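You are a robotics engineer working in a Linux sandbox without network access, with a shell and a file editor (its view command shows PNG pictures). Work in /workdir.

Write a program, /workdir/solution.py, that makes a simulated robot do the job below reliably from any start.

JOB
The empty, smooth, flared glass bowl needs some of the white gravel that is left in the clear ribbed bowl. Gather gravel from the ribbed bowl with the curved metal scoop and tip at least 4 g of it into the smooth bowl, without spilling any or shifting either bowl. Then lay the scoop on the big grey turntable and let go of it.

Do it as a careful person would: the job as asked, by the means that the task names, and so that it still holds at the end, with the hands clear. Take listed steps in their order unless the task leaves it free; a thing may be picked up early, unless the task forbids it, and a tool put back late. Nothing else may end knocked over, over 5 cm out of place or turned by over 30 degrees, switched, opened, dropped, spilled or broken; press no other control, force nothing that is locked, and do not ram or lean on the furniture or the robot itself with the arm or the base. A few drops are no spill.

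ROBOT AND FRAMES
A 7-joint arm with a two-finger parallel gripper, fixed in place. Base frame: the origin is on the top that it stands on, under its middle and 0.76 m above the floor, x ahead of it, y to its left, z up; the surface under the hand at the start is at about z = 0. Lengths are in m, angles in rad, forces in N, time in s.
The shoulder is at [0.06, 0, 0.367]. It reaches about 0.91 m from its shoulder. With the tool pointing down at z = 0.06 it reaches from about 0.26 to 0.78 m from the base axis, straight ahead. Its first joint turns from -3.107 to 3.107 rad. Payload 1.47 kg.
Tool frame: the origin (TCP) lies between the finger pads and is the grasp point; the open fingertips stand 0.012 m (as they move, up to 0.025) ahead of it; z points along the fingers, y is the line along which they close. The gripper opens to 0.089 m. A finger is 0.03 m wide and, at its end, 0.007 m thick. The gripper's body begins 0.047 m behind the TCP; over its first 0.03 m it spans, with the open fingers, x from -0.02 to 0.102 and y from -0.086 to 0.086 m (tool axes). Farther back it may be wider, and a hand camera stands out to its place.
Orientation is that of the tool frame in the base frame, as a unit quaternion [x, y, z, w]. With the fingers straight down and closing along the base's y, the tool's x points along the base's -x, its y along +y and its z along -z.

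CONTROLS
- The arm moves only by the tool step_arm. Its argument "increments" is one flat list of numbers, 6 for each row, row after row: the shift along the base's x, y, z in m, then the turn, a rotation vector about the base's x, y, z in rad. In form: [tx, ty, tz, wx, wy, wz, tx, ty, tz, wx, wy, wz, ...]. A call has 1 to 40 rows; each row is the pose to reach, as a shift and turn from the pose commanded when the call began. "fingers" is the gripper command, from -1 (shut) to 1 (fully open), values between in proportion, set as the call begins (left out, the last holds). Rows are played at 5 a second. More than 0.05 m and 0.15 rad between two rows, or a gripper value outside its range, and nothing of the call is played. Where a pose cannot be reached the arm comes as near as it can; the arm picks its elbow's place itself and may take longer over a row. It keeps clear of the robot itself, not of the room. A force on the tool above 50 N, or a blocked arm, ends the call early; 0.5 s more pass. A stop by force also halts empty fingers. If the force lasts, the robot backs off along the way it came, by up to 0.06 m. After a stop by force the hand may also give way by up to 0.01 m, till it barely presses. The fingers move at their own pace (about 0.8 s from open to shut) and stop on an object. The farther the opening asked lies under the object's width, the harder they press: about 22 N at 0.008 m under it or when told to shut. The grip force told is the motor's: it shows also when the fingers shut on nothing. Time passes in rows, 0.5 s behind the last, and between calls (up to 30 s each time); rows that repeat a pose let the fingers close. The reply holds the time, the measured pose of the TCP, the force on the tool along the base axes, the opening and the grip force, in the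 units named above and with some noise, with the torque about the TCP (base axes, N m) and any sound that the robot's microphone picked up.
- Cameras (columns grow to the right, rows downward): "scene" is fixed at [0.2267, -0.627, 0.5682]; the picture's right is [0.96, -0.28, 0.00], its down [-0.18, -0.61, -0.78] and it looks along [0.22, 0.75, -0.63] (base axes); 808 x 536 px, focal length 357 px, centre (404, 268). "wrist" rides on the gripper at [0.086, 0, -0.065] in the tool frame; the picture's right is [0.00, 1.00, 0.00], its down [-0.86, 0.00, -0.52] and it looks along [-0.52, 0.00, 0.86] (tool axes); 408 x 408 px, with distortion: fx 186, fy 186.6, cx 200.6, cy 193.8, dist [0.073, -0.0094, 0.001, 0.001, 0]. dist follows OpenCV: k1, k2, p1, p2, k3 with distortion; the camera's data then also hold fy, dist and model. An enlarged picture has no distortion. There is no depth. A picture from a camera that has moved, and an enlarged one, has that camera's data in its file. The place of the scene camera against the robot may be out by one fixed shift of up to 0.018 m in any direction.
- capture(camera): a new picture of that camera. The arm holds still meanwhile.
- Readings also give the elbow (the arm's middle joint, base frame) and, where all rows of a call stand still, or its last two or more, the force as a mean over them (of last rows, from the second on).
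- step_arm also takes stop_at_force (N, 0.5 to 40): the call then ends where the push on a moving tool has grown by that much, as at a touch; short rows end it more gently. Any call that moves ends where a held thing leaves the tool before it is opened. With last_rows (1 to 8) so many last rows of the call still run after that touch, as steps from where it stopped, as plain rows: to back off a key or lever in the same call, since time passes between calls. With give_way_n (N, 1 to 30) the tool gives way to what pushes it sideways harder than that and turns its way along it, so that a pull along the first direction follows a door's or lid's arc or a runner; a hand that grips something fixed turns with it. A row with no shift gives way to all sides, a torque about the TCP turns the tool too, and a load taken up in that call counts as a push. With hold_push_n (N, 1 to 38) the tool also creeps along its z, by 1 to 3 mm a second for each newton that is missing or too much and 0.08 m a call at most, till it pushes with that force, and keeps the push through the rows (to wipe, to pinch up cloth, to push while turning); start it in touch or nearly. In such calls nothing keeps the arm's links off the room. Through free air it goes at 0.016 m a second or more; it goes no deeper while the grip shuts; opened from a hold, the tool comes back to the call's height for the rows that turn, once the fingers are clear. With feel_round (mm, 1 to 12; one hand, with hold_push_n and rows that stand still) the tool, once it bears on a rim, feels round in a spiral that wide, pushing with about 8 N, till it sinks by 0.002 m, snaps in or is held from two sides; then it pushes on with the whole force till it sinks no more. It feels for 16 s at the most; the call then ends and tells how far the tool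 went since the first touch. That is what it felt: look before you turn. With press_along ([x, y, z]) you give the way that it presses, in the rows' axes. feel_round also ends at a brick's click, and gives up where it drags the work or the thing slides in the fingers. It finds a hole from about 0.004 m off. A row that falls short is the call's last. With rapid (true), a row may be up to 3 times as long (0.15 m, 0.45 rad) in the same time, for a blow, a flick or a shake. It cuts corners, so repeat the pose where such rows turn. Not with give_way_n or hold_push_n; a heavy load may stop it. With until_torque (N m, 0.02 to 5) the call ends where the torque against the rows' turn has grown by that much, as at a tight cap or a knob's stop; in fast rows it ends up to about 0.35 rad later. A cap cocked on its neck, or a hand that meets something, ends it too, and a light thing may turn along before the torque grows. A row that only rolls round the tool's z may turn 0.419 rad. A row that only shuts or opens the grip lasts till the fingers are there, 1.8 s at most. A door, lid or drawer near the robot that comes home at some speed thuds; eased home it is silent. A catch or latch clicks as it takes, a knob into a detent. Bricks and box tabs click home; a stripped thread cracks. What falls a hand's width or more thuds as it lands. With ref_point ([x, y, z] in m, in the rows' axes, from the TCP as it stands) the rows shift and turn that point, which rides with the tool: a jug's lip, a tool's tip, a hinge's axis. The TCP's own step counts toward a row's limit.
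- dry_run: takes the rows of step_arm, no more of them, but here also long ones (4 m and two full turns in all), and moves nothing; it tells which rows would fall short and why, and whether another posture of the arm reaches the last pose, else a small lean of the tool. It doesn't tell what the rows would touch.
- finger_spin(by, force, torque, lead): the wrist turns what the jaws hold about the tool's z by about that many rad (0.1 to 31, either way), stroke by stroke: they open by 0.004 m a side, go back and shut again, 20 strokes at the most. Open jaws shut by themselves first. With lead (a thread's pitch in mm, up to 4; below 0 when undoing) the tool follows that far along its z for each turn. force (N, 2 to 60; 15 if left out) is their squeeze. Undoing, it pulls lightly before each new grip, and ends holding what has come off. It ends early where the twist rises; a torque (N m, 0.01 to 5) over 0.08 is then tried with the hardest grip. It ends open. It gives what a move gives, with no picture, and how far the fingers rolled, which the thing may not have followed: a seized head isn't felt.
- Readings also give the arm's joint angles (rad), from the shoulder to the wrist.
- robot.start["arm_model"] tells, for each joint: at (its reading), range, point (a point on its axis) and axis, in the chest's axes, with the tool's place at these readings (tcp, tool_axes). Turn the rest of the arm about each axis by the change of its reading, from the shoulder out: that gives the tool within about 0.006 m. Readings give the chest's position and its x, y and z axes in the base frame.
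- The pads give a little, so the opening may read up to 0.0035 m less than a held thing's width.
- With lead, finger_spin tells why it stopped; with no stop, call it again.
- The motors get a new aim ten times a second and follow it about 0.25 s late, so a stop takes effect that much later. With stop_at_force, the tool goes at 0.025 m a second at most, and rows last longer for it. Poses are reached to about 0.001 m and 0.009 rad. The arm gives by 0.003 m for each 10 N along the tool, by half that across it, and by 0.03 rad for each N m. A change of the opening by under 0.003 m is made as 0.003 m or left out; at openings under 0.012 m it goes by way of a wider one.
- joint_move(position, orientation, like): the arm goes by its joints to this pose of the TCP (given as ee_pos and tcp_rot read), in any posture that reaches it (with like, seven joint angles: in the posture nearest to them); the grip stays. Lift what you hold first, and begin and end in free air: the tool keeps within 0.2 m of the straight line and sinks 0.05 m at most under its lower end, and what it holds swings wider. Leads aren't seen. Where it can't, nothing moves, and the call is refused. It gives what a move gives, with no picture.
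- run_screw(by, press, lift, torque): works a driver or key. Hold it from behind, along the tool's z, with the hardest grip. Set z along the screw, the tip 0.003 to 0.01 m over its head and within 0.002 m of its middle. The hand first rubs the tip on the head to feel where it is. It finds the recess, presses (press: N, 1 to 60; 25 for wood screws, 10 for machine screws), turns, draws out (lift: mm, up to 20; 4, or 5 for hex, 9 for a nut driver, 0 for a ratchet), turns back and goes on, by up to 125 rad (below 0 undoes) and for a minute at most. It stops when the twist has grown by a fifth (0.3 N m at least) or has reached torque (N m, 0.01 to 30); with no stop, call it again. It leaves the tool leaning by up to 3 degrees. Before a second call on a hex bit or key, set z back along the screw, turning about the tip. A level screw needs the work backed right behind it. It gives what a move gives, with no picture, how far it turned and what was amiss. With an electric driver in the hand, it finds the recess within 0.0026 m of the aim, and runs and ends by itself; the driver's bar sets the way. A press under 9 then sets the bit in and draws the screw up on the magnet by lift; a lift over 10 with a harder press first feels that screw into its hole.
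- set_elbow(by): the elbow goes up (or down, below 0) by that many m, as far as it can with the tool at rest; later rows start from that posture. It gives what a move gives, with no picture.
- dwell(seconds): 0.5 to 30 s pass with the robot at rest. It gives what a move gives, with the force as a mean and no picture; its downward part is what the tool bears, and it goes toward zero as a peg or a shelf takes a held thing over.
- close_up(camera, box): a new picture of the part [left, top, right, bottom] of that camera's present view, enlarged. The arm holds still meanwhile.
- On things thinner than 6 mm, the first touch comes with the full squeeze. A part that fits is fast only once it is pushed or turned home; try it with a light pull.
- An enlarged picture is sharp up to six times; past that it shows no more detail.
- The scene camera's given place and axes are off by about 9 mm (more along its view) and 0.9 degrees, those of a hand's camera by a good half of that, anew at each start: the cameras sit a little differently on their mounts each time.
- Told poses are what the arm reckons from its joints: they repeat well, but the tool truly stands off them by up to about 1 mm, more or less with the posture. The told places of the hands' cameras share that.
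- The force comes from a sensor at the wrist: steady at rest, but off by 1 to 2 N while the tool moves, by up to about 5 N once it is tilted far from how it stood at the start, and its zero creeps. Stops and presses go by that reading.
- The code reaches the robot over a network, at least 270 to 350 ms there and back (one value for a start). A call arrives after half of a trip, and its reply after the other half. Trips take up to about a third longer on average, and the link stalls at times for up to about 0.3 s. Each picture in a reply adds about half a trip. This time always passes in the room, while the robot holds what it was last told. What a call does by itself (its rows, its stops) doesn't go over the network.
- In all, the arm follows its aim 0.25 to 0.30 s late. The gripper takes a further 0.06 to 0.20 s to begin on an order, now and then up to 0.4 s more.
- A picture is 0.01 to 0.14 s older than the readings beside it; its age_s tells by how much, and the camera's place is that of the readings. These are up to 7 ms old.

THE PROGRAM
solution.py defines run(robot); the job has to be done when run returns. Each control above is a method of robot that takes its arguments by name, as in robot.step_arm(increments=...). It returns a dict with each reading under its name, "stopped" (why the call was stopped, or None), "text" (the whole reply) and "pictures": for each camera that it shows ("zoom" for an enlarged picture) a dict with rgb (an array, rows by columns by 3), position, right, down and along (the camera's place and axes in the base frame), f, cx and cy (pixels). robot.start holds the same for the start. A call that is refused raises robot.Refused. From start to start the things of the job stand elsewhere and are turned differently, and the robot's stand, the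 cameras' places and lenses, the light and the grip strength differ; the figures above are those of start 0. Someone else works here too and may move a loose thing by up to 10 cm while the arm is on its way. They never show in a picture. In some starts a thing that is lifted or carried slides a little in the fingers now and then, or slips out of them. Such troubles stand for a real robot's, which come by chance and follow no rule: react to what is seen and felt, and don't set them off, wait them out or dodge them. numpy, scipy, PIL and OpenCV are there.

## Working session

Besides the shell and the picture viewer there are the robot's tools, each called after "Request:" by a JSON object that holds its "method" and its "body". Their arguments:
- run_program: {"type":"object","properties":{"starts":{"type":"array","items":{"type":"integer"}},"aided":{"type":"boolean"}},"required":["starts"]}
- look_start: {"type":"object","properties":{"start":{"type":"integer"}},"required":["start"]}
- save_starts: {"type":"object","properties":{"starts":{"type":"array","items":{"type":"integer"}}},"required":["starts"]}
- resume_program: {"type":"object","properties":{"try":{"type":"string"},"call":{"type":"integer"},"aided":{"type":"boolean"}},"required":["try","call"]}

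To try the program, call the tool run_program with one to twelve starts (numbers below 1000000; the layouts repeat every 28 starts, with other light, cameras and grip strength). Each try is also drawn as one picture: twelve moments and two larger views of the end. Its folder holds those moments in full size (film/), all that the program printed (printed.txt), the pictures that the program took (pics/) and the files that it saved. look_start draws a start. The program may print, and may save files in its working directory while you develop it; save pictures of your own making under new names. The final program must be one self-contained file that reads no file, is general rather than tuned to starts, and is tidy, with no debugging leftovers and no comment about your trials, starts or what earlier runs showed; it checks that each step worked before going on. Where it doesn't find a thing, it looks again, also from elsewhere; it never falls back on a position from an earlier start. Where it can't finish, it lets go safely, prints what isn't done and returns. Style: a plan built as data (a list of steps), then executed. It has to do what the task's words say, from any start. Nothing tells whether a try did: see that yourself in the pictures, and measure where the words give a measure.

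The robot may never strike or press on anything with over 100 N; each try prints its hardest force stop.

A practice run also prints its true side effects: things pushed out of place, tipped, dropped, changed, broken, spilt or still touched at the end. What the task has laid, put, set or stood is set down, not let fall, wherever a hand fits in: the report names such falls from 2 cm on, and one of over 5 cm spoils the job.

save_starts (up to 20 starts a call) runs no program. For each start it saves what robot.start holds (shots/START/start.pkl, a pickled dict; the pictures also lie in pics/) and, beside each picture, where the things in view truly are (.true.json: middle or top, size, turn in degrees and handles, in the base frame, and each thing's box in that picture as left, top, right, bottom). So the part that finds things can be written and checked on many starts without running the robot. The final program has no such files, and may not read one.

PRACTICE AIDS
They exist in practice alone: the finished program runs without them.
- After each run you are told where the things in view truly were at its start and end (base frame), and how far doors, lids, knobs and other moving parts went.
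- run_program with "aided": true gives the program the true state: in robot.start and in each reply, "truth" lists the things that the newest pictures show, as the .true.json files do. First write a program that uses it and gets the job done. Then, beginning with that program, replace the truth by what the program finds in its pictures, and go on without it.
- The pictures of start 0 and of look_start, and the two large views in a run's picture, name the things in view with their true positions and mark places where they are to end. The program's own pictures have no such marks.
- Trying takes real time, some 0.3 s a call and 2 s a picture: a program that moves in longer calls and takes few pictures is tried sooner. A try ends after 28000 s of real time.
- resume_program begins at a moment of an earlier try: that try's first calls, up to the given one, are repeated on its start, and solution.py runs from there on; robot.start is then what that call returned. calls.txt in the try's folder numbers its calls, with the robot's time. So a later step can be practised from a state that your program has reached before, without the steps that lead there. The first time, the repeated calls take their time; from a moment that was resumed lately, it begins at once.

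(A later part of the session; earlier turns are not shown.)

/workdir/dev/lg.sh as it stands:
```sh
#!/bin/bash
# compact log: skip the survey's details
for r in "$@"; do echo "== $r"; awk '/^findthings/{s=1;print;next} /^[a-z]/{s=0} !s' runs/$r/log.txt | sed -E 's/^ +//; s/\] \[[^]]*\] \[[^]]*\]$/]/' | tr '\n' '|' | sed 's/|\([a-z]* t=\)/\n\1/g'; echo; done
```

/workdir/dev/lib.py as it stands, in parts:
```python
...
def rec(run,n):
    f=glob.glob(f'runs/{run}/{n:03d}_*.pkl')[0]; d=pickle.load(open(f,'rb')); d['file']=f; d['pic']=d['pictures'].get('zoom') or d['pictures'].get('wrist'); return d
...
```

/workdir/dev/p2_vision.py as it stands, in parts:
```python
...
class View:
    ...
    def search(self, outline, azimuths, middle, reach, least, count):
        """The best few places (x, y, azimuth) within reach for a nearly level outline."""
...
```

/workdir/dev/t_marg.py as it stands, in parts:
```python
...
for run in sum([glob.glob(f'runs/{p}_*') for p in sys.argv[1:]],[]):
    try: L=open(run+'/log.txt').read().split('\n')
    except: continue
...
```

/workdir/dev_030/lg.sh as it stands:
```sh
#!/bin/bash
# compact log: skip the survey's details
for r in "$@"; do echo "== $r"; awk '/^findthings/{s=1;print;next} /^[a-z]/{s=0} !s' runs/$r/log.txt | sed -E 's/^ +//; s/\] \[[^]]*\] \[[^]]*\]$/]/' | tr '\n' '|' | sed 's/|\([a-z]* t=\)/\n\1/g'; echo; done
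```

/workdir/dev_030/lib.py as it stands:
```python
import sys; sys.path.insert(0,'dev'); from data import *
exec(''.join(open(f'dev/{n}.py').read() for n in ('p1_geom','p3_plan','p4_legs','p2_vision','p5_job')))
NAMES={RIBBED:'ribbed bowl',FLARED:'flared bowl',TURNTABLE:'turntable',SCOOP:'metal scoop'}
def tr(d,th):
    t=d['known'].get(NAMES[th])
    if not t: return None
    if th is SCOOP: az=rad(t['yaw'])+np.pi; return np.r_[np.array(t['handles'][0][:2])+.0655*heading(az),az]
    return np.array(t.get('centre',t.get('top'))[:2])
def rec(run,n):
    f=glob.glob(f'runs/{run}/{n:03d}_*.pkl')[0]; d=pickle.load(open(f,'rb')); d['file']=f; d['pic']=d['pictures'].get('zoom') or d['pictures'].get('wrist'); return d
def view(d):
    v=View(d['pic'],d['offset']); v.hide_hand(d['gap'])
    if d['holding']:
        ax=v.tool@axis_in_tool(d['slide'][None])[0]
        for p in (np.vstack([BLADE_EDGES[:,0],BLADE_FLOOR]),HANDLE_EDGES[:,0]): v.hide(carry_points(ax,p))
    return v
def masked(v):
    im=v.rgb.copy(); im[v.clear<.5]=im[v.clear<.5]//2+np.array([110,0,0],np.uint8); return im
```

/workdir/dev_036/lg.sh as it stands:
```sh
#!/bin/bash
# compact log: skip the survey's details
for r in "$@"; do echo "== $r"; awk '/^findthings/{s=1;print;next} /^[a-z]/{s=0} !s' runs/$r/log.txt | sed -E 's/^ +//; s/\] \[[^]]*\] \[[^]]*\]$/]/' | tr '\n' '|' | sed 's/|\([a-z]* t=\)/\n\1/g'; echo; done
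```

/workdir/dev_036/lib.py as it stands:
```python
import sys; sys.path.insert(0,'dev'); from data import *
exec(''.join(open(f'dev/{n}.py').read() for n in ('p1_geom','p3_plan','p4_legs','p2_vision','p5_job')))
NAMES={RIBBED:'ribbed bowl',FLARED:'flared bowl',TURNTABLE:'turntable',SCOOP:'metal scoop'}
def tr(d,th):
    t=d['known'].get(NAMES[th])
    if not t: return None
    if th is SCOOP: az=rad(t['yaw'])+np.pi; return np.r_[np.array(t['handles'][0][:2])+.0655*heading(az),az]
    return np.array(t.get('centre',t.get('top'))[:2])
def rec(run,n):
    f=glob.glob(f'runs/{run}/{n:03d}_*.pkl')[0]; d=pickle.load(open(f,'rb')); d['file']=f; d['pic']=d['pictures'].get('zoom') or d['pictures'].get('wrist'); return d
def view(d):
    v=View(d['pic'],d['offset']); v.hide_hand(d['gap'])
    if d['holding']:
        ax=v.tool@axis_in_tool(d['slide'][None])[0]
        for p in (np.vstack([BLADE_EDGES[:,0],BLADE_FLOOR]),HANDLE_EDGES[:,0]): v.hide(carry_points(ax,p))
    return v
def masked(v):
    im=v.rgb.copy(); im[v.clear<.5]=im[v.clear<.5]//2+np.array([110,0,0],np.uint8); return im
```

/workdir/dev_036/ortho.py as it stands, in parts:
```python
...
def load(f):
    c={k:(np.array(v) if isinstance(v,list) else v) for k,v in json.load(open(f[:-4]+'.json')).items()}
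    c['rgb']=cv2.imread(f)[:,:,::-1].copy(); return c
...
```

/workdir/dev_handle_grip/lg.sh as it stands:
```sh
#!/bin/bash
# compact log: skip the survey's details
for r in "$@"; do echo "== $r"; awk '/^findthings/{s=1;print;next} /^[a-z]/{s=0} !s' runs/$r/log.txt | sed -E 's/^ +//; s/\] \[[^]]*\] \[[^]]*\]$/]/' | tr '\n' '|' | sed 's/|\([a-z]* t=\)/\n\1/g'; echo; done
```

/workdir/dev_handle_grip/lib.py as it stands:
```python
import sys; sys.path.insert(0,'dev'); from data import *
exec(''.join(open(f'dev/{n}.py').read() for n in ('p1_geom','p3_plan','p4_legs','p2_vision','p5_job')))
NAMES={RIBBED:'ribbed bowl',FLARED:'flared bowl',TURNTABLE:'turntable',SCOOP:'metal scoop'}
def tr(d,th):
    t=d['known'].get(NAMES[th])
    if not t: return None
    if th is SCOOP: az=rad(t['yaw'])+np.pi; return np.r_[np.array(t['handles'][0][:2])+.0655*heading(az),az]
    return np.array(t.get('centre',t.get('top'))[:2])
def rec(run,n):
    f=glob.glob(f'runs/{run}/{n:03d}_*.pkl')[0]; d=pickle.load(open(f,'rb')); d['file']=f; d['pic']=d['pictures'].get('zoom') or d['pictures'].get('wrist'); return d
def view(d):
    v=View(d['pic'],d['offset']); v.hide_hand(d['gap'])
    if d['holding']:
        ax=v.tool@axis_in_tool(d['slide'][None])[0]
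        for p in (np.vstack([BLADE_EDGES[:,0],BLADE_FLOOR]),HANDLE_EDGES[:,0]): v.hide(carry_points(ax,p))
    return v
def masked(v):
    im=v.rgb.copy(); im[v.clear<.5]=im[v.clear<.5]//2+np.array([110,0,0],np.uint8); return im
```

```bash
cd /workdir; dev/lg.sh 044_start403 044_start412 044_start413 044_start406 | cut -c1-700
```

```text
== 044_start403
findthings t=0.0
presentscoop t=16.4|#11 scoop r0.13 [[ 0.319 -0.01   5.489 -0.2  ] a0.85 v1.00] [[ 0.383 -0.07   2.433 -0.201] a0.53 v0.79] [[0.265 0.003 2.307 0.185] a0.44 v1.00]|#12 scoop r0.13 [[ 0.319 -0.01   5.487 -0.193] a0.84 v1.00] [[ 0.347  0.073  3.467 -1.892] a0.50 v0.60] [[ 0.377 -0.082  2.138  0.204] a0.50 v0.76]|close [0] 0.0736
takescoop t=46.5|route ease 0.43 [[274.0, 0.0, 9.0], [304.0, -4.0, 0.0], [304.0, 48.0, -51.0]]|#13 scoop r0.13 [[ 0.315 -0.006  4.762 -0.147] a0.87 v0.87] [[ 0.352  0.035  1.518 -0.308] a0.56 v0.55] [[0.351 0.09  1.716 0.177] a0.56 v0.48]|#14 scoop r0.13 [[ 0.316 -0.006  4.75  -0.109] a0.85 v0.83] [[ 0.346  0.036  1.587 -0.323] a0.65 v0.48] [[0.278 0.034 1.664 0.385] a0.60 v0.52]|close [] 0.0744|#15 slide [-1.6 -0.8 -2.2  0.1 -0.7] a0.88 gap 0.0744|stop: row 6: the held thing left the tool; th [0.1, -0.1, -0.3] z 0.1146 scoopz 0 t 67.8|Could not take the scoop: the scoop has left the fingers.
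findthings t=72.9
presentscoop t=75.1
takescoop t=75.1|route ease 0.45 [[271.0, 0.0, 9.0], [301.0, -4.0, 0.0], [301.0, 48.0, -51.0]]|#18 scoop r0.13 [[ 0.32  -0.02   4.728 -0.149] a0.86 v0.87] [[0.275 0.022 1.632 0.267] a0.58 v0.53] [[ 0.353  0.021  1.545 -0.094] a0.57 v0.57]|#19 scoop r0.13 [[ 0.321 -0.019  4.716 -0.109] a0.86 v0.83] [[ 0.353  0.022  1.543 -0.334] a0.61 v0.47] [[0.285 0.023 1.618 0.481] a0.59 v0.55]|close [] 0.0744|#20 slide [-2.8 -0.4 -2.5  0.1 -1. ] a0.91 gap 0.0744|stop: row 7: the held thing left the tool; th [-0.1, -0.7, 0.1] z 0.1292 scoopz 0 t 97.1|Could not take the scoop: the scoop has left the fingers.
findthings t=102.4
presentscoop t=104.6
takescoop t=104.6|route ease 1.21 [[272.0, 0.0, 9.0]]|#23 scoop r0.13 [[ 0.308 -0.028  4.768  0.087] a0.92 v0.87] [[ 0.336  0.014  1.606 -1.109] a0.64 v0.63] [[0.343 0.068 1.703 0.206] a0.57 v0.48]|#24 scoop r0.13 [[ 0.307 -0.028  4.766  0.083] a0.91 v0.83] [[0.275 0.012 1.636 0.322] a0.61 v0.49] [[ 0.343  0.016  1.543 -0.602] a0.59 v0.53]|close [] 0.0744|#25 slide [-1.4  0.4 -2.1 -0.5  0.8] a0.92 gap 0.0744|stop: row 5: the held thing left the tool; th [0.1, -0.5, -0.1] z 0.0903 scoopz 0 t 128.4|Could not take the scoop: the scoop has left the fingers.
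findthings t=133.7
presentscoop t=135.6
takescoop t=135.6|route ease 1.46 [[273.0, 0.0, 9.0]]|#28 scoop r0.13 [[ 0.312 -0.031  4.774 -0.212] a0.91 v0.87] [[0.349 0.065 1.696 0.197] a0.58 v0.48] [[ 0.35   0.01   1.507 -0.299] a0.55 v0.54]|#29 scoop r0.13 [[ 0.313 -0.031  4.768 -0.199] a0.89 v0.83] [[ 0.346  0.011  1.56  -0.782] a0.59 v0.50] [[0.279 0.01  1.579 0.156] a0.57 v0.56]|close [] 0.0744|#30 slide [-3.2 -0.3 -2.4 -1.1  0. ] a0.88 gap 0.0744|stop: row 5: the held thing left the tool; th [0.4, -0.1, 0.0] z 0.0965 scoopz 0 t 156.1|Could not take the scoop: the scoop has left the fingers.
findthings t=161.6
presentscoop t=163.2
takescoop t=163.2|route ease 1.45 [[273.0, 0.0, 9.0]]|#33 scoop r0.13 [[ 0.315 -0.039  4.776 -0.219] a0.92 v0.87] [[ 0.345  0.003  1.592 -1.034] a0.61 v0.63] [[2.680e-01 1.000e-03 1.716e+00 4.450e-01] a0.52 v0.53]|#34 scoop r0.13 [[ 0.316 -0.039  4.771 -0.222] a0.87 v0.83] [[ 0.345  0.003  1.603 -0.656] a0.63 v0.50] [[0.28  0.003 1.596 0.197] a0.54 v0.55]|close [] 0.0744|#35 slide [-1.4 -0.  -1.9 -0.7 -0.1] a0.90 gap 0.0744|stop: row 5: the held thing left the tool; th [0.0, -0.5, 0.2] z 0.0975 scoopz 0 t 183.2|Could not take the scoop: the scoop has left the fingers.
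findthings t=188.7
presentscoop t=191.5
takescoop t=191.5|route ease 1.43 [[274.0, 0.0, 9.0]]|#38 scoop r0.13 [[ 0.304 -0.052  4.793  0.193] a0.92 v0.87] [[0.337 0.046 1.723 0.183] a0.59 v0.48] [[ 0.33  -0.008  1.644 -0.442] a0.55 v0.63]|#39 scoop r0.13 [[ 0.304 -0.051  4.789  0.134] a0.92 v0.83] [[ 0.272 -0.012  1.589  0.66 ] a0.58 v0.52] [[ 0.338 -0.006  1.576 -0.603] a0.58 v0.52]|close [] 0.0744|#40 slide [-0.8  0.8 -1.2 -0.5  2.4] a0.91 gap 0.0744
bringscoop t=212.0|route ease 0.82 [[15.0, -4.0, 0.0], [15.0, 48.0, 51.0], [15.0, -4.0, 0.0], [15.0, 33.0, 23.0]]|#41 slide [-1.2  0.9 -1.2 -0.4  0.9] a0.84 gap 0.0744|#41 ribbed r0.13 [[ 0.854 -0.289] a0.85 v0.72 gnan] [[ 0.91  -0.279] a0.30 v0.74 gnan] [[ 0.818 -0.353] a0.14 v0.42 gnan]
gather t=218.5|route ease 0.83 [[15.0, -4.0, 0.0], [15.0, 48.0, 51.0], [15.0, -4.0, 0.0], [15.0, 33.0, 23.0]]|#42 slide [ 4.9 -0.1  1.6  0.5 -0.2] a0.80 gap 0.0736|count_load -> 13
tip t=232.2|route ease 1.00 [[17.0, -4.0, 0.0], [22.0, 33.0, 23.0]]|#43 slide [11.3 -0.4  5.8  0.6 -0.6] a0.77 gap 0.0732|#43 smooth r0.13 [[ 0.623 -0.272] a0.91 v0.51] [[ 0.552 -0.228] a0.28 v0.35] [[ 0.624 -0.33 ] a0.19 v0.67]|#44 slide [12.8 -1.4  7.   1.4  0.2] a0.76 gap 0.0732|count_load -> 0
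layscoop t=245.7|route ease 0.57 [[-0.0, 0.0, 0.0]]|#45 slide [22.6 -1.2  6.7  1.2  0.4] a0.90 gap 0.072|#45 turnta r0.13 [[ 0.283 -0.316] a0.82 v0.25 gnan] [[ 0.31 -0.28] a0.67 v0.39 gnan] [[ 0.356 -0.359] a0.29 v0.36 g0.006]|stop: row 6: the force on the tool changed by [-0.2, -0.6, 1.9] z 0.0537 scoopz 0 t 255.8
measure t=260.5|#46 smooth r0.13 [[ 0.621 -0.273] a0.94 v1.00] [[ 0.646 -0.324] a0.25 v1.00] [[ 0.668 -0.239] a0.19 v1.00]|count_pebbles -> 27
checkscoop t=264.5|#48 scoop r0.13 [[ 0.321 -0.284 -0.009  0.203] a0.81 v1.00] [[ 1.980e-01 -3.370e-01  3.533e+00 -2.000e-03] a0.48 v1.00] [[ 0.405 -0.288  3.006  0.456] a0.40 v1.00]|Done: about 23 g of gravel show in the smooth bowl, and the scoop lies on the turntable.
end t= 269.7|
== 044_start412
findthings t=0.0
presentscoop t=22.8
takescoop t=22.8|route ease 0.71 [[-1.0, -0.0, 9.0], [134.0, -4.0, 0.0], [134.0, 66.0, 0.0]]|#9 scoop r0.13 [[ 0.677  0.043  6.265 -0.174] a0.86 v0.89] [[ 0.644  0.087  2.968 -0.013] a0.69 v0.54] [[ 0.618 -0.015  6.13   0.331] a0.62 v0.52]|#10 scoop r0.13 [[ 0.677  0.043 -0.012 -0.179] a0.89 v0.83] [[0.643 0.075 3.097 0.504] a0.63 v0.46] [[ 0.636  0.044  3.072 -0.148] a0.62 v0.58]|close [] 0.074|#11 slide [ 0.2 -0.2 -1.5 -0.2 -1.3] a0.88 gap 0.074|stop: row 4: the held thing left the tool; th [2.1, -0.5, -0.7] z 0.0853 scoopz 0 t 45.2|Could not take the scoop: the scoop has left the fingers.
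findthings t=50.5
presentscoop t=54.1
takescoop t=54.1|route ease 0.81 [[-0.0, -0.0, 9.0], [135.0, -4.0, 0.0], [135.0, 66.0, 0.0]]|#14 scoop r0.13 [[ 0.684  0.045 -0.004 -0.166] a0.85 v0.88] [[0.65  0.086 3.015 0.229] a0.70 v0.53] [[0.643 0.043 3.136 0.347] a0.63 v0.64]|#15 scoop r0.13 [[ 0.684  0.045  0.005 -0.179] a0.91 v0.83] [[ 0.644  0.079  3.098 -0.404] a0.66 v0.49] [[0.644 0.046 3.092 0.016] a0.62 v0.59]|close [] 0.074|#16 slide [ 0.4 -0.1 -1.2 -0.2 -1.5] a0.88 gap 0.074
bringscoop t=77.5|route ease 0.60 [[135.0, -4.0, 0.0], [135.0, 57.0, -40.0], [75.0, -4.0, 0.0], [71.0, 20.0, -35.0]]|#17 slide [ 9.4  0.2 -5.5  0.1 -4.6] a0.83 gap 0.0736|#17 ribbed r0.13 [[0.218 0.332] a0.86 v0.48 gnan] [[0.255 0.344] a0.36 v0.35 gnan] [[0.292 0.303] a0.32 v0.42 gnan]
gather t=82.4|route ease 0.62 [[135.0, -4.0, 0.0], [135.0, 57.0, -40.0], [75.0, -4.0, 0.0], [71.0, 20.0, -35.0]]|#18 slide [15.  -0.2  0.3  0.5 -3.7] a0.56 gap 0.0732|count_load -> 18
tip t=96.0|route ease 1.00 [[76.0, -4.0, 0.0], [71.0, 20.0, -35.0]]|#19 slide [30.  -0.   8.6 -0.2 -1.2] a0.63 gap 0.0716|#19 smooth r0.13 [[0.482 0.245] a0.74 v0.40] [[0.536 0.324] a0.35 v0.42] [[0.379 0.23 ] a0.32 v0.36]|#20 slide [29.8 -0.2  8.9  0.2  1.4] a0.86 gap 0.0716|count_load -> 0
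layscoop t=109.8|route ease 1.00 [[45.0, 0.0, 0.0]]|#21 slide [31.2  0.   7.5 -0.3 -0.8] a0.82 gap 0.0708|#21 turnta r0.13 [[0.791 0.23 ] a0.60 v0.46 gnan] [[0.826 0.238] a0.38 v0.58 gnan] [[0.808 0.182] a0.37 v0.27 gnan]|stop: row 6: the force on the tool changed by [2.6, 0.8, -0.8] z 0.054 scoopz 0 t 118.9
measure t=122.7|#22 smooth r0.13 [[0.479 0.244] a0.95 v1.00] [[0.439 0.285] a0.22 v1.00] [[0.538 0.22 ] a0.19 v1.00]|count_pebbles -> 45
checkscoop t=126.3|#24 scoop r0.13 [[0.784 0.23  0.721 0.595] a0.73 v1.00] [[0.86  0.279 3.652 0.637] a0.42 v1.00] [[0.8   0.328 4.216 0.535] a0.39 v1.00]|Done: about 38 g of gravel show in the smooth bowl, and the scoop lies on the turntable.
end t= 130.9|
== 044_start413
findthings t=0.0
presentscoop t=10.5|#7 scoop r0.13 [[ 0.298  0.248  0.119 -0.192] a0.85 v1.00] [[0.382 0.261 3.35  0.086] a0.53 v0.78] [[ 0.388  0.226  3.205 -0.072] a0.50 v0.78]|#8 scoop r0.13 [[ 0.298  0.248  0.121 -0.181] a0.83 v1.00] [[ 0.385  0.258  3.289 -0.228] a0.56 v0.76] [[ 0.408  0.196  3.369 -0.217] a0.55 v0.47]|close [0] 0.0732
takescoop t=40.1|route ease 0.46 [[-33.0, 0.0, 9.0], [57.0, -4.0, 0.0], [57.0, 48.0, 51.0]]|#9 scoop r0.13 [[ 0.292  0.248  5.725 -0.185] a0.91 v0.91] [[0.232 0.235 2.525 0.024] a0.57 v0.53] [[0.362 0.203 2.533 0.177] a0.55 v1.00]|#10 scoop r0.13 [[ 0.291  0.248  5.719 -0.163] a0.91 v0.85] [[ 0.274  0.298  2.545 -0.352] a0.62 v0.50] [[0.237 0.243 2.591 0.298] a0.57 v0.54]|close [] 0.0744|#11 slide [-2.  -0.1 -2.1 -0.3 -0.8] a0.89 gap 0.0744|stop: row 5: the held thing left the tool; th [0.4, -0.1, -0.1] z 0.0973 scoopz 0 t 57.7|Could not take the scoop: the scoop has left the fingers.
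findthings t=62.8
presentscoop t=66.0
takescoop t=66.0|route ease 0.60 [[329.0, 0.0, 9.0], [419.0, -4.0, 0.0], [419.0, 48.0, 51.0]]|#14 scoop r0.13 [[0.294 0.235 5.745 0.152] a0.92 v0.91] [[0.241 0.225 2.68  0.336] a0.59 v0.59] [[ 0.275  0.286  2.554 -0.797] a0.57 v0.67]|#15 scoop r0.13 [[0.293 0.236 5.74  0.108] a0.90 v0.85] [[0.244 0.229 2.623 0.634] a0.62 v0.53] [[ 0.277  0.289  2.532 -0.525] a0.60 v0.54]|close [] 0.0739|#16 slide [-0.   0.3 -2.  -0.1  2.1] a0.94 gap 0.0739|stop: row 5: the held thing left the tool; th [0.2, 0.1, -0.4] z 0.1007 scoopz 0 t 86.8|Could not take the scoop: the scoop has left the fingers.
findthings t=92.0
presentscoop t=95.3
takescoop t=95.3|route ease 0.57 [[329.0, 0.0, 9.0], [419.0, -4.0, 0.0], [419.0, 48.0, 51.0]]|#19 scoop r0.13 [[ 0.309  0.239  5.749 -0.171] a0.93 v0.91] [[0.252 0.229 2.642 0.395] a0.57 v0.58] [[0.379 0.195 2.563 0.146] a0.53 v1.00]|#20 scoop r0.13 [[ 0.308  0.239  5.748 -0.177] a0.90 v0.85] [[ 0.29   0.288  2.566 -0.356] a0.61 v0.50] [[0.376 0.197 2.568 0.102] a0.51 v1.00]|close [] 0.0744|#21 slide [-2.3 -0.2 -2.2 -0.7 -0.8] a0.91 gap 0.0744
bringscoop t=116.5|route ease 0.69 [[-15.0, -4.0, 0.0], [-15.0, 48.0, -51.0], [-75.0, -4.0, 0.0], [-80.0, 40.0, 0.0]]|#22 slide [ 8.2 -0.4 -6.9 -0.4 -4.4] a0.87 gap 0.0737|#22 ribbed r0.13 [[0.78  0.424] a0.87 v0.44 gnan] [[0.726 0.373] a0.26 v0.44 gnan] [[0.834 0.537] a0.22 v0.64 g0.007]
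gather t=124.1|route ease 0.97 [[-15.0, -4.0, 0.0], [-15.0, 48.0, -51.0], [-75.0, -4.0, 0.0], [-80.0, 40.0, 0.0]]|#23 slide [14.9 -2.4  1.9  0.3 -5.2] a0.63 gap 0.072|count_load -> 19
tip t=137.4|route ease 1.00 [[-74.0, -4.0, 0.0], [-79.0, 40.0, 0.0]]|#24 slide [ 17.   -4.4   1.   -0.5 -14.1] a0.68 gap 0.0701|#24 smooth r0.13 [[0.581 0.225] a0.89 v0.44] [[0.561 0.354] a0.48 v0.22] [[0.625 0.126] a0.42 v0.33]|#25 slide [ 18.9  -5.2   2.   -1.2 -11. ] a0.68 gap 0.0701|count_load -> 0
layscoop t=151.7|route ease 1.00 [[-105.0, 0.0, 0.0]]|#26 slide [ 18.9  -5.2   2.1  -1.1 -12.4] a0.78 gap 0.0701|#26 turnta r0.13 [[0.415 0.019] a0.73 v0.46 gnan] [[0.326 0.083] a0.37 v0.20 g0.005] [[0.369 0.045] a0.34 v0.28 gnan]|stop: row 6: the force on the tool changed by [0.4, -0.9, -0.4] z 0.0508 scoopz 0 t 160.5
measure t=164.1|#27 smooth r0.13 [[0.582 0.228] a0.94 v1.00] [[0.604 0.157] a0.20 v1.00] [[0.609 0.327] a0.19 v0.90]|count_pebbles -> 34
checkscoop t=166.7|#29 scoop r0.13 [[0.417 0.026 4.386 0.605] a0.74 v1.00] [[ 0.425 -0.068  1.181  0.957] a0.54 v1.00] [[ 0.39  -0.052  0.978  0.171] a0.42 v1.00]|Done: about 29 g of gravel show in the smooth bowl, and the scoop lies on the turntable.
end t= 169.7|
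== 044_start406
findthings t=0.0
presentscoop t=23.1|#9 scoop r0.13 [[ 6.230e-01  3.000e-03  3.245e+00 -1.780e-01] a0.90 v0.98] [[ 0.694  0.108  4.828 -0.116] a0.50 v0.49] [[0.748 0.022 0.17  0.342] a0.37 v0.26]|#10 scoop r0.13 [[ 6.230e-01  3.000e-03  3.247e+00 -1.840e-01] a0.89 v0.93] [[0.668 0.084 3.24  0.575] a0.47 v0.67] [[0.748 0.022 0.121 0.405] a0.39 v0.26]|close [2] 0.0732
takescoop t=53.8|route ease 0.73 [[265.0, 0.0, 9.0], [340.0, -4.0, 0.0], [340.0, 66.0, 0.0]]|#11 scoop r0.13 [[ 0.639  0.029  4.593 -0.135] a0.91 v1.00] [[ 0.666  0.151  1.29  -0.341] a0.78 v0.48] [[ 0.684  0.062  1.312 -0.542] a0.63 v0.62]|#12 scoop r0.13 [[ 0.638  0.028  4.601 -0.175] a0.93 v0.87] [[ 0.673  0.066  1.45  -0.091] a0.67 v0.50] [[ 0.668  0.018  4.083 -0.019] a0.44 v0.66]|close [] 0.0744|#13 slide [-1.8 -0.2 -1.3 -0.4 -0.5] a0.95 gap 0.0744
bringscoop t=77.2|route ease 0.76 [[-22.0, -4.0, 0.0], [-22.0, 55.0, 0.0], [-2.0, -4.0, 0.0], [-6.0, 40.0, 0.0]]|stop: row 5: the held thing left the tool; th [-0.1, -0.1, -0.2] z 0.1645 scoopz 0 t 79.3|Could not bring the scoop to the ribbed bowl: the scoop has left the fingers.
findthings t=84.2
presentscoop t=86.0
takescoop t=86.0|route ease 0.59 [[299.0, 0.0, 9.0], [329.0, -4.0, 0.0], [329.0, 55.0, 0.0]]|#17 scoop r0.13 [[ 0.581  0.052  5.229 -0.169] a0.91 v0.93] [[0.6   0.128 1.982 0.42 ] a0.58 v0.50] [[0.631 0.058 4.31  0.502] a0.39 v0.71]|#18 scoop r0.13 [[ 0.581  0.051  5.232 -0.177] a0.94 v0.87] [[0.529 0.07  2.126 0.252] a0.60 v0.57] [[ 0.587  0.103  2.087 -0.082] a0.60 v0.50]|close [] 0.0744|#19 slide [-0.7 -0.4 -0.8 -0.2 -1. ] a0.96 gap 0.0744
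bringscoop t=107.4|route ease 0.55 [[-31.0, -4.0, 0.0], [-31.0, 55.0, 0.0], [-11.0, -4.0, 0.0], [-15.0, 40.0, 0.0]]|#20 slide [-0.2 -0.5 -3.3 -1.1 -0.7] a0.86 gap 0.0744|#20 ribbed r0.13 [[0.197 0.341] a0.84 v0.72 gnan] [[0.067 0.334] a0.48 v0.26 gnan] [[0.113 0.304] a0.21 v0.42 gnan]
gather t=112.3|route ease 0.60 [[-32.0, -4.0, 0.0], [-32.0, 55.0, 0.0], [-12.0, -4.0, 0.0], [-16.0, 40.0, 0.0]]|#21 slide [ 0.7 -0.4  2.6 -0.6 -2.2] a0.78 gap 0.074|count_load -> 7
tip t=125.7|route ease 0.66 [[-11.0, -4.0, 0.0], [-16.0, 40.0, 0.0]]|#22 slide [ 0.6 -0.4  2.2 -1.1 -2. ] a0.78 gap 0.074|#22 smooth r0.13 [[0.47 0.36] a0.89 v0.49] [[0.445 0.493] a0.28 v0.51] [[0.473 0.476] a0.19 v0.58]|#23 slide [ 3.9 -0.3  0.8 -1.2 -2.8] a0.79 gap 0.074|count_load -> 0
layscoop t=138.5|route ease 0.35 [[15.0, 0.0, 0.0]]|#24 slide [ 6.3 -0.2 -1.2 -1.4 -2.6] a0.88 gap 0.0736|#24 turnta r0.13 [[0.845 0.279] a0.65 v0.41 gnan] [[0.867 0.158] a0.41 v0.22 g0.006] [[0.866 0.252] a0.36 v0.40 gnan]|stop: row 6: the force on the tool changed by [-0.3, 0.3, -0.2] z 0.0574 scoopz 0 t 150.5
measure t=154.2|#25 smooth r0.13 [[0.469 0.362] a0.92 v1.00] [[0.422 0.396] a0.21 v1.00] [[0.589 0.339] a0.16 v1.00]|count_pebbles -> 19
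checkscoop t=157.8|#27 scoop r0.13 [[0.848 0.285 0.238 0.064] a0.73 v1.00] [[ 0.935  0.305  3.597 -0.9  ] a0.57 v1.00]|Done: about 16 g of gravel show in the smooth bowl, and the scoop lies on the turntable.
end t= 163.7|
```

View /workdir/runs/044_start412/film.png

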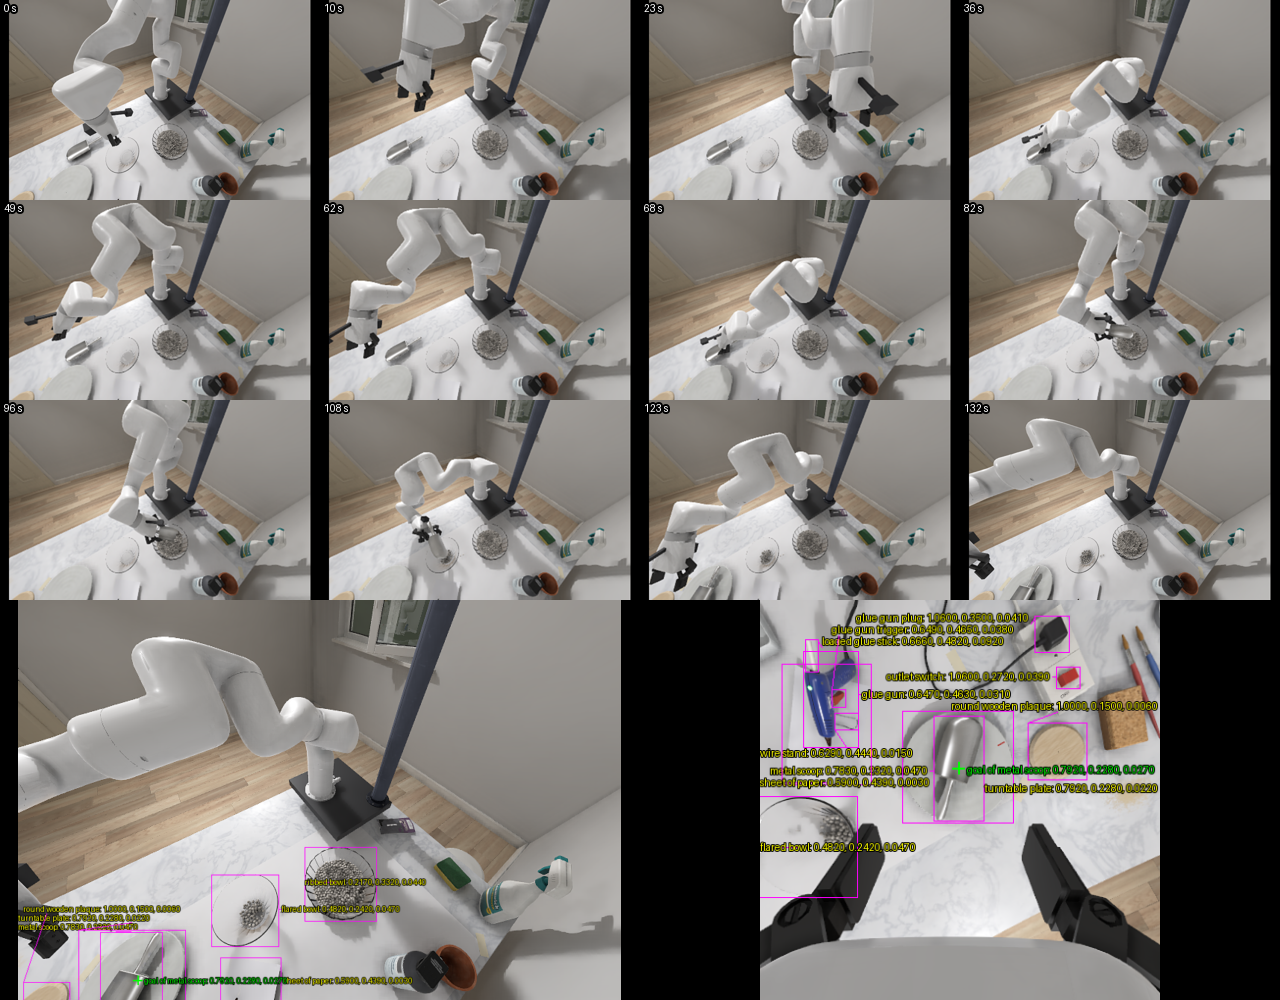

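```bash
cd /workdir; python3 - <<'E'
import sys; sys.path.insert(0,'dev')
from lib import *
ims=[cv2.resize(np.asarray(rec('044_start412',n)['pic']['rgb']),(612,612),interpolation=cv2.INTER_CUBIC) for n in (17,18,19,20,21,22)]
cv2.imwrite('/tmp/m.png',np.vstack([np.hstack(ims[:3]),np.hstack(ims[3:])])[...,::-1])
E
cat runs/044_start412/calls.txt | sed -n 38,60p | cut -c1-200; ls runs/044_start412/film
```

```text
38 72.0 s step_arm
39 74.0 s step_arm
40 74.3 s capture
41 77.5 s step_arm
42 82.4 s step_arm
43 82.7 s capture
44 88.3 s step_arm
45 90.8 s step_arm
46 96.0 s step_arm
47 96.3 s close_up
48 101.9 s step_arm
49 102.2 s capture
50 107.7 s step_arm
51 108.0 s close_up
52 109.8 s step_arm
53 115.2 s step_arm
54 115.6 s capture
55 118.9 s step_arm
56 120.4 s step_arm
57 122.7 s step_arm
58 124.6 s joint_move
59 126.3 s joint_move
60 126.7 s capture
00_0s.png
01_10s.png
02_23s.png
03_36s.png
04_49s.png
05_62s.png
06_68s.png
07_82s.png
08_96s.png
09_108s.png
10_123s.png
11_132s.png
```

View /tmp/m.png

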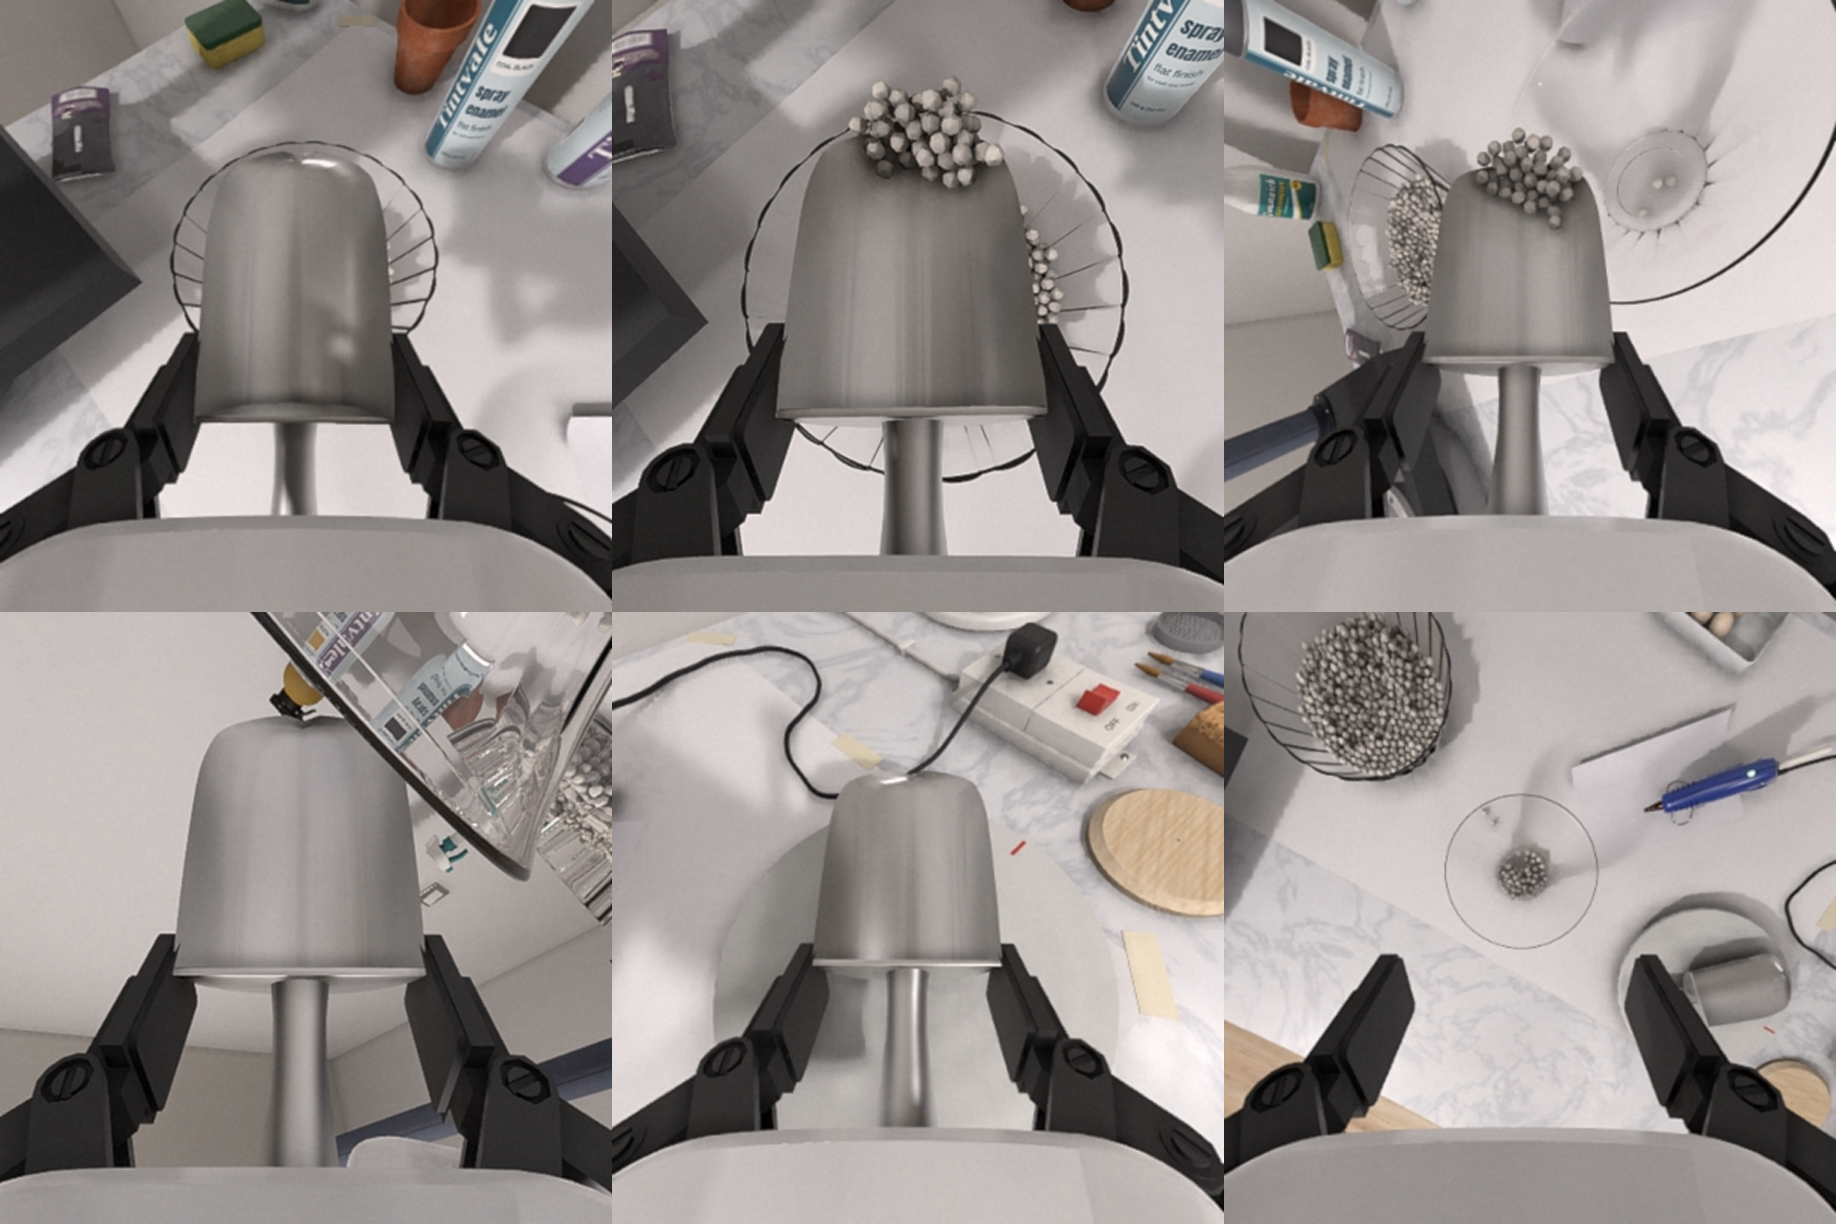

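```bash
cd /workdir; for r in 032 037 038 043 044; do echo -n "$r: "; for d in runs/${r}_start*; do n=$(grep -c "left the fingers" $d/log.txt); echo -n "${d##*start}:$n "; done; echo; done
python3 - <<'E'
import sys,re; sys.path.insert(0,'dev')
from lib import *
ims=[]
for d in sorted(glob.glob('runs/044_start*')+glob.glob('runs/038_start*')):
    f=sorted(glob.glob(d+'/*_gather.pkl'))[-1]; x=pickle.load(open(f,'rb')); im=np.asarray(x['pictures']['zoom']['rgb']); im=cv2.resize(im[10:250,84:324],(280,280)).copy()
    g=re.search(r'about (\d+) g',open(d+'/log.txt').read()).group(1)
    cv2.putText(im,d.split('start')[1]+' '+g+'g',(5,270),0,.7,(255,255,0),2); ims.append(im)
cv2.imwrite('/tmp/m.png',np.vstack([np.hstack(ims[i:i+6]) for i in range(0,24,6)])[...,::-1])
E
```

```text
032: 61:0 62:0 63:0 65:0 69:0 70:6 71:2 72:2 74:0 75:0 76:0 78:0 
037: 49:0 52:0 56:0 57:1 70:4 72:1 
038: 79:0 81:0 82:0 83:0 84:0 85:0 86:0 87:0 88:0 89:0 90:0 91:0 
043: 123:0 133:0 14:0 142:0 185:0 213:0 311:0 332:0 350:0 353:0 
044: 401:0 403:5 404:0 405:1 406:1 407:1 408:0 409:0 410:1 411:0 412:1 413:2 
```

View /tmp/m.png

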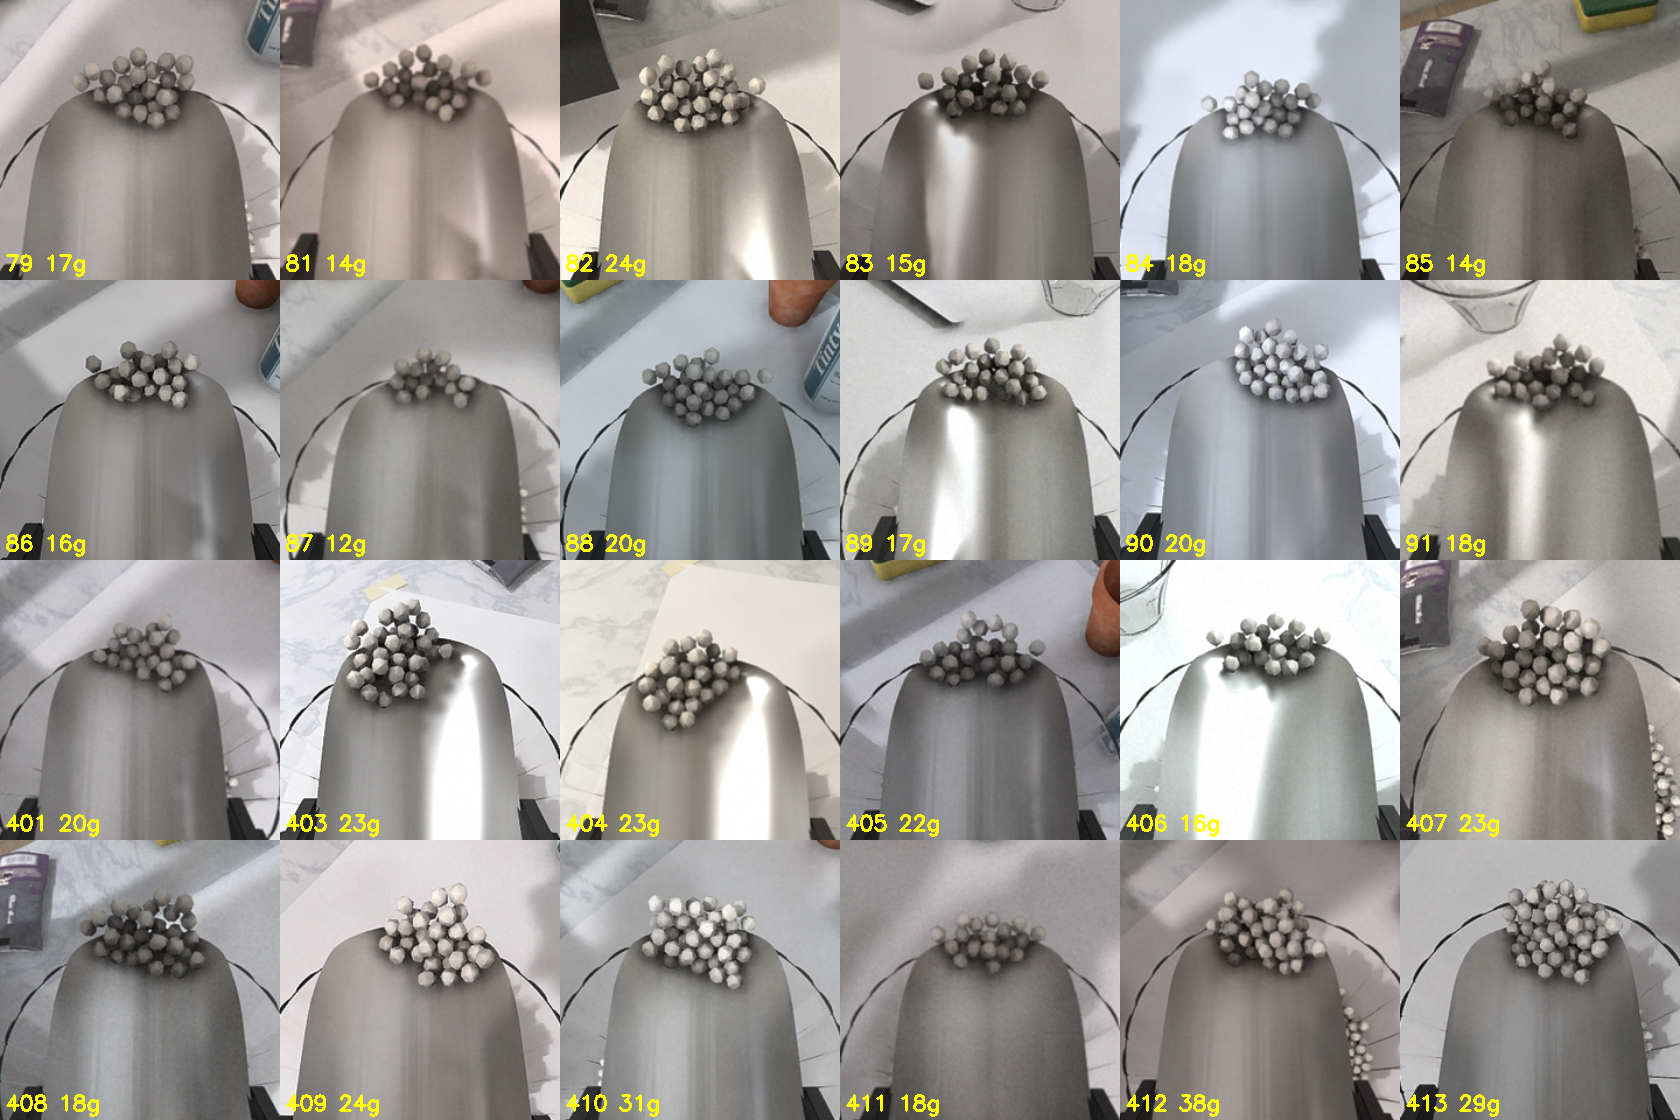

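```bash
cd /workdir; for r in 037 038 043 044; do for d in runs/${r}_start*; do echo -n "${d##*/} lost $(grep -c "left the fingers" $d/log.txt) ahead: "; grep slide $d/log.txt | sed -E 's/.*slide \[ *([-0-9.e+]+).*/\1/' | tr '\n' ' '; echo; done; done
```

```text
037_start49 lost 0 ahead: -1.3 3.1 2.3 2.1 7.4 12.5 
037_start52 lost 0 ahead: -2.1 -0.6 1.4 9.7 13.8 19. 
037_start56 lost 0 ahead: -0.8 -0.3 -1.2 -1.2 1.6 0.9 
037_start57 lost 1 ahead: -1.7 -0.4 -0.6 3.4 7.1 8.5 13.8 
037_start70 lost 4 ahead: -0.8 -0.3 -0.2 -0.4 -0.5 7.7 7.1 7.6 6.6 11. 
037_start72 lost 1 ahead: -0.2 -1. 11.7 9.3 9.9 10.3 10.5 
038_start79 lost 0 ahead: -0.3 3.7 1.7 1.5 4.6 4.8 
038_start81 lost 0 ahead: -2. -1.9 -2.7 -3. -2.4 -3. 
038_start82 lost 0 ahead: -1.3 -1.4 -2.2 -2. -1.6 -2.3 
038_start83 lost 0 ahead: -1. 3.4 1.5 2.1 5.6 8.8 
038_start84 lost 0 ahead: -0.9 -0.4 -1.2 -1.2 -0.9 -1.7 
038_start85 lost 0 ahead: -0.8 -0.6 -1.3 -1.5 -1.7 -1.7 
038_start86 lost 0 ahead: -1. -0.7 -1.6 -1.7 -1.1 -1.8 
038_start87 lost 0 ahead: -0.6 3.3 -0.5 -1.3 -1.6 -0.3 
038_start88 lost 0 ahead: -1.3 -1.2 -2.2 -2.1 -2. -2.2 
038_start89 lost 0 ahead: -0.9 -1.3 -1.9 -1.2 -2.6 -2.4 
038_start90 lost 0 ahead: -0.8 4.9 3.6 3.7 3.9 14.3 
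038_start91 lost 0 ahead: -0.2 -0.8 -1.8 -1.8 -2.1 -1.9 
043_start123 lost 0 ahead: -2.1 -1.4 -3.3 -3.1 -2.8 -1.3 
043_start133 lost 0 ahead: -1.9 -1.8 1.9 7.5 7.6 15.4 
043_start14 lost 0 ahead: -0.9 -2. -2.5 -2.6 -2.8 -3. 
043_start142 lost 0 ahead: -0.6 -0.4 -1.1 -1.1 -1.1 -1.4 
043_start185 lost 0 ahead: -0.5 -0.3 -1.1 -0.9 -1. -1.3 
043_start213 lost 0 ahead: -0.1 0.1 -0.6 -0.6 -0.4 -0.7 
043_start311 lost 0 ahead: -0.2 -0.9 -1.8 -2.1 -1.5 -2.3 
043_start332 lost 0 ahead: -2.2 -2.1 -2.9 -2.8 -2.9 -2.7 
043_start350 lost 0 ahead: -1.7 -2.7 -2.9 -3.6 -4. -3.8 
043_start353 lost 0 ahead: -1.1 -1. 4.7 11.5 24.3 35.7 
044_start401 lost 0 ahead: -0. 8.6 7.1 7. 7.4 13.9 
044_start403 lost 5 ahead: -1.6 -2.8 -1.4 -3.2 -1.4 -0.8 -1.2 4.9 11.3 12.8 22.6 
044_start404 lost 0 ahead: -3.1 -2.7 -3.4 -3.6 -3. -3.3 
044_start405 lost 1 ahead: -2.5 -0.4 1.5 2.9 10.8 13.5 22.6 
044_start406 lost 1 ahead: -1.8 -0.7 -0.2 0.7 0.6 3.9 6.3 
044_start407 lost 1 ahead: -1.4 -1.2 -1.4 -2.5 -2.2 -3. -2.6 
044_start408 lost 0 ahead: -1.1 -1.3 -2.1 -1.6 -1.9 -2.3 
044_start409 lost 0 ahead: -1.4 0.7 5.7 6.1 12.7 12. 
044_start410 lost 1 ahead: -1. -0.1 3.4 7.1 7.8 8. 17.8 
044_start411 lost 0 ahead: -0.5 -0.7 -1.7 -1.8 -1.1 -1.7 
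044_start412 lost 1 ahead: 0.2 0.4 9.4 15. 30. 29.8 31.2 
044_start413 lost 2 ahead: -2. -0. -2.3 8.2 14.9 17. 18.9 18.9 
```

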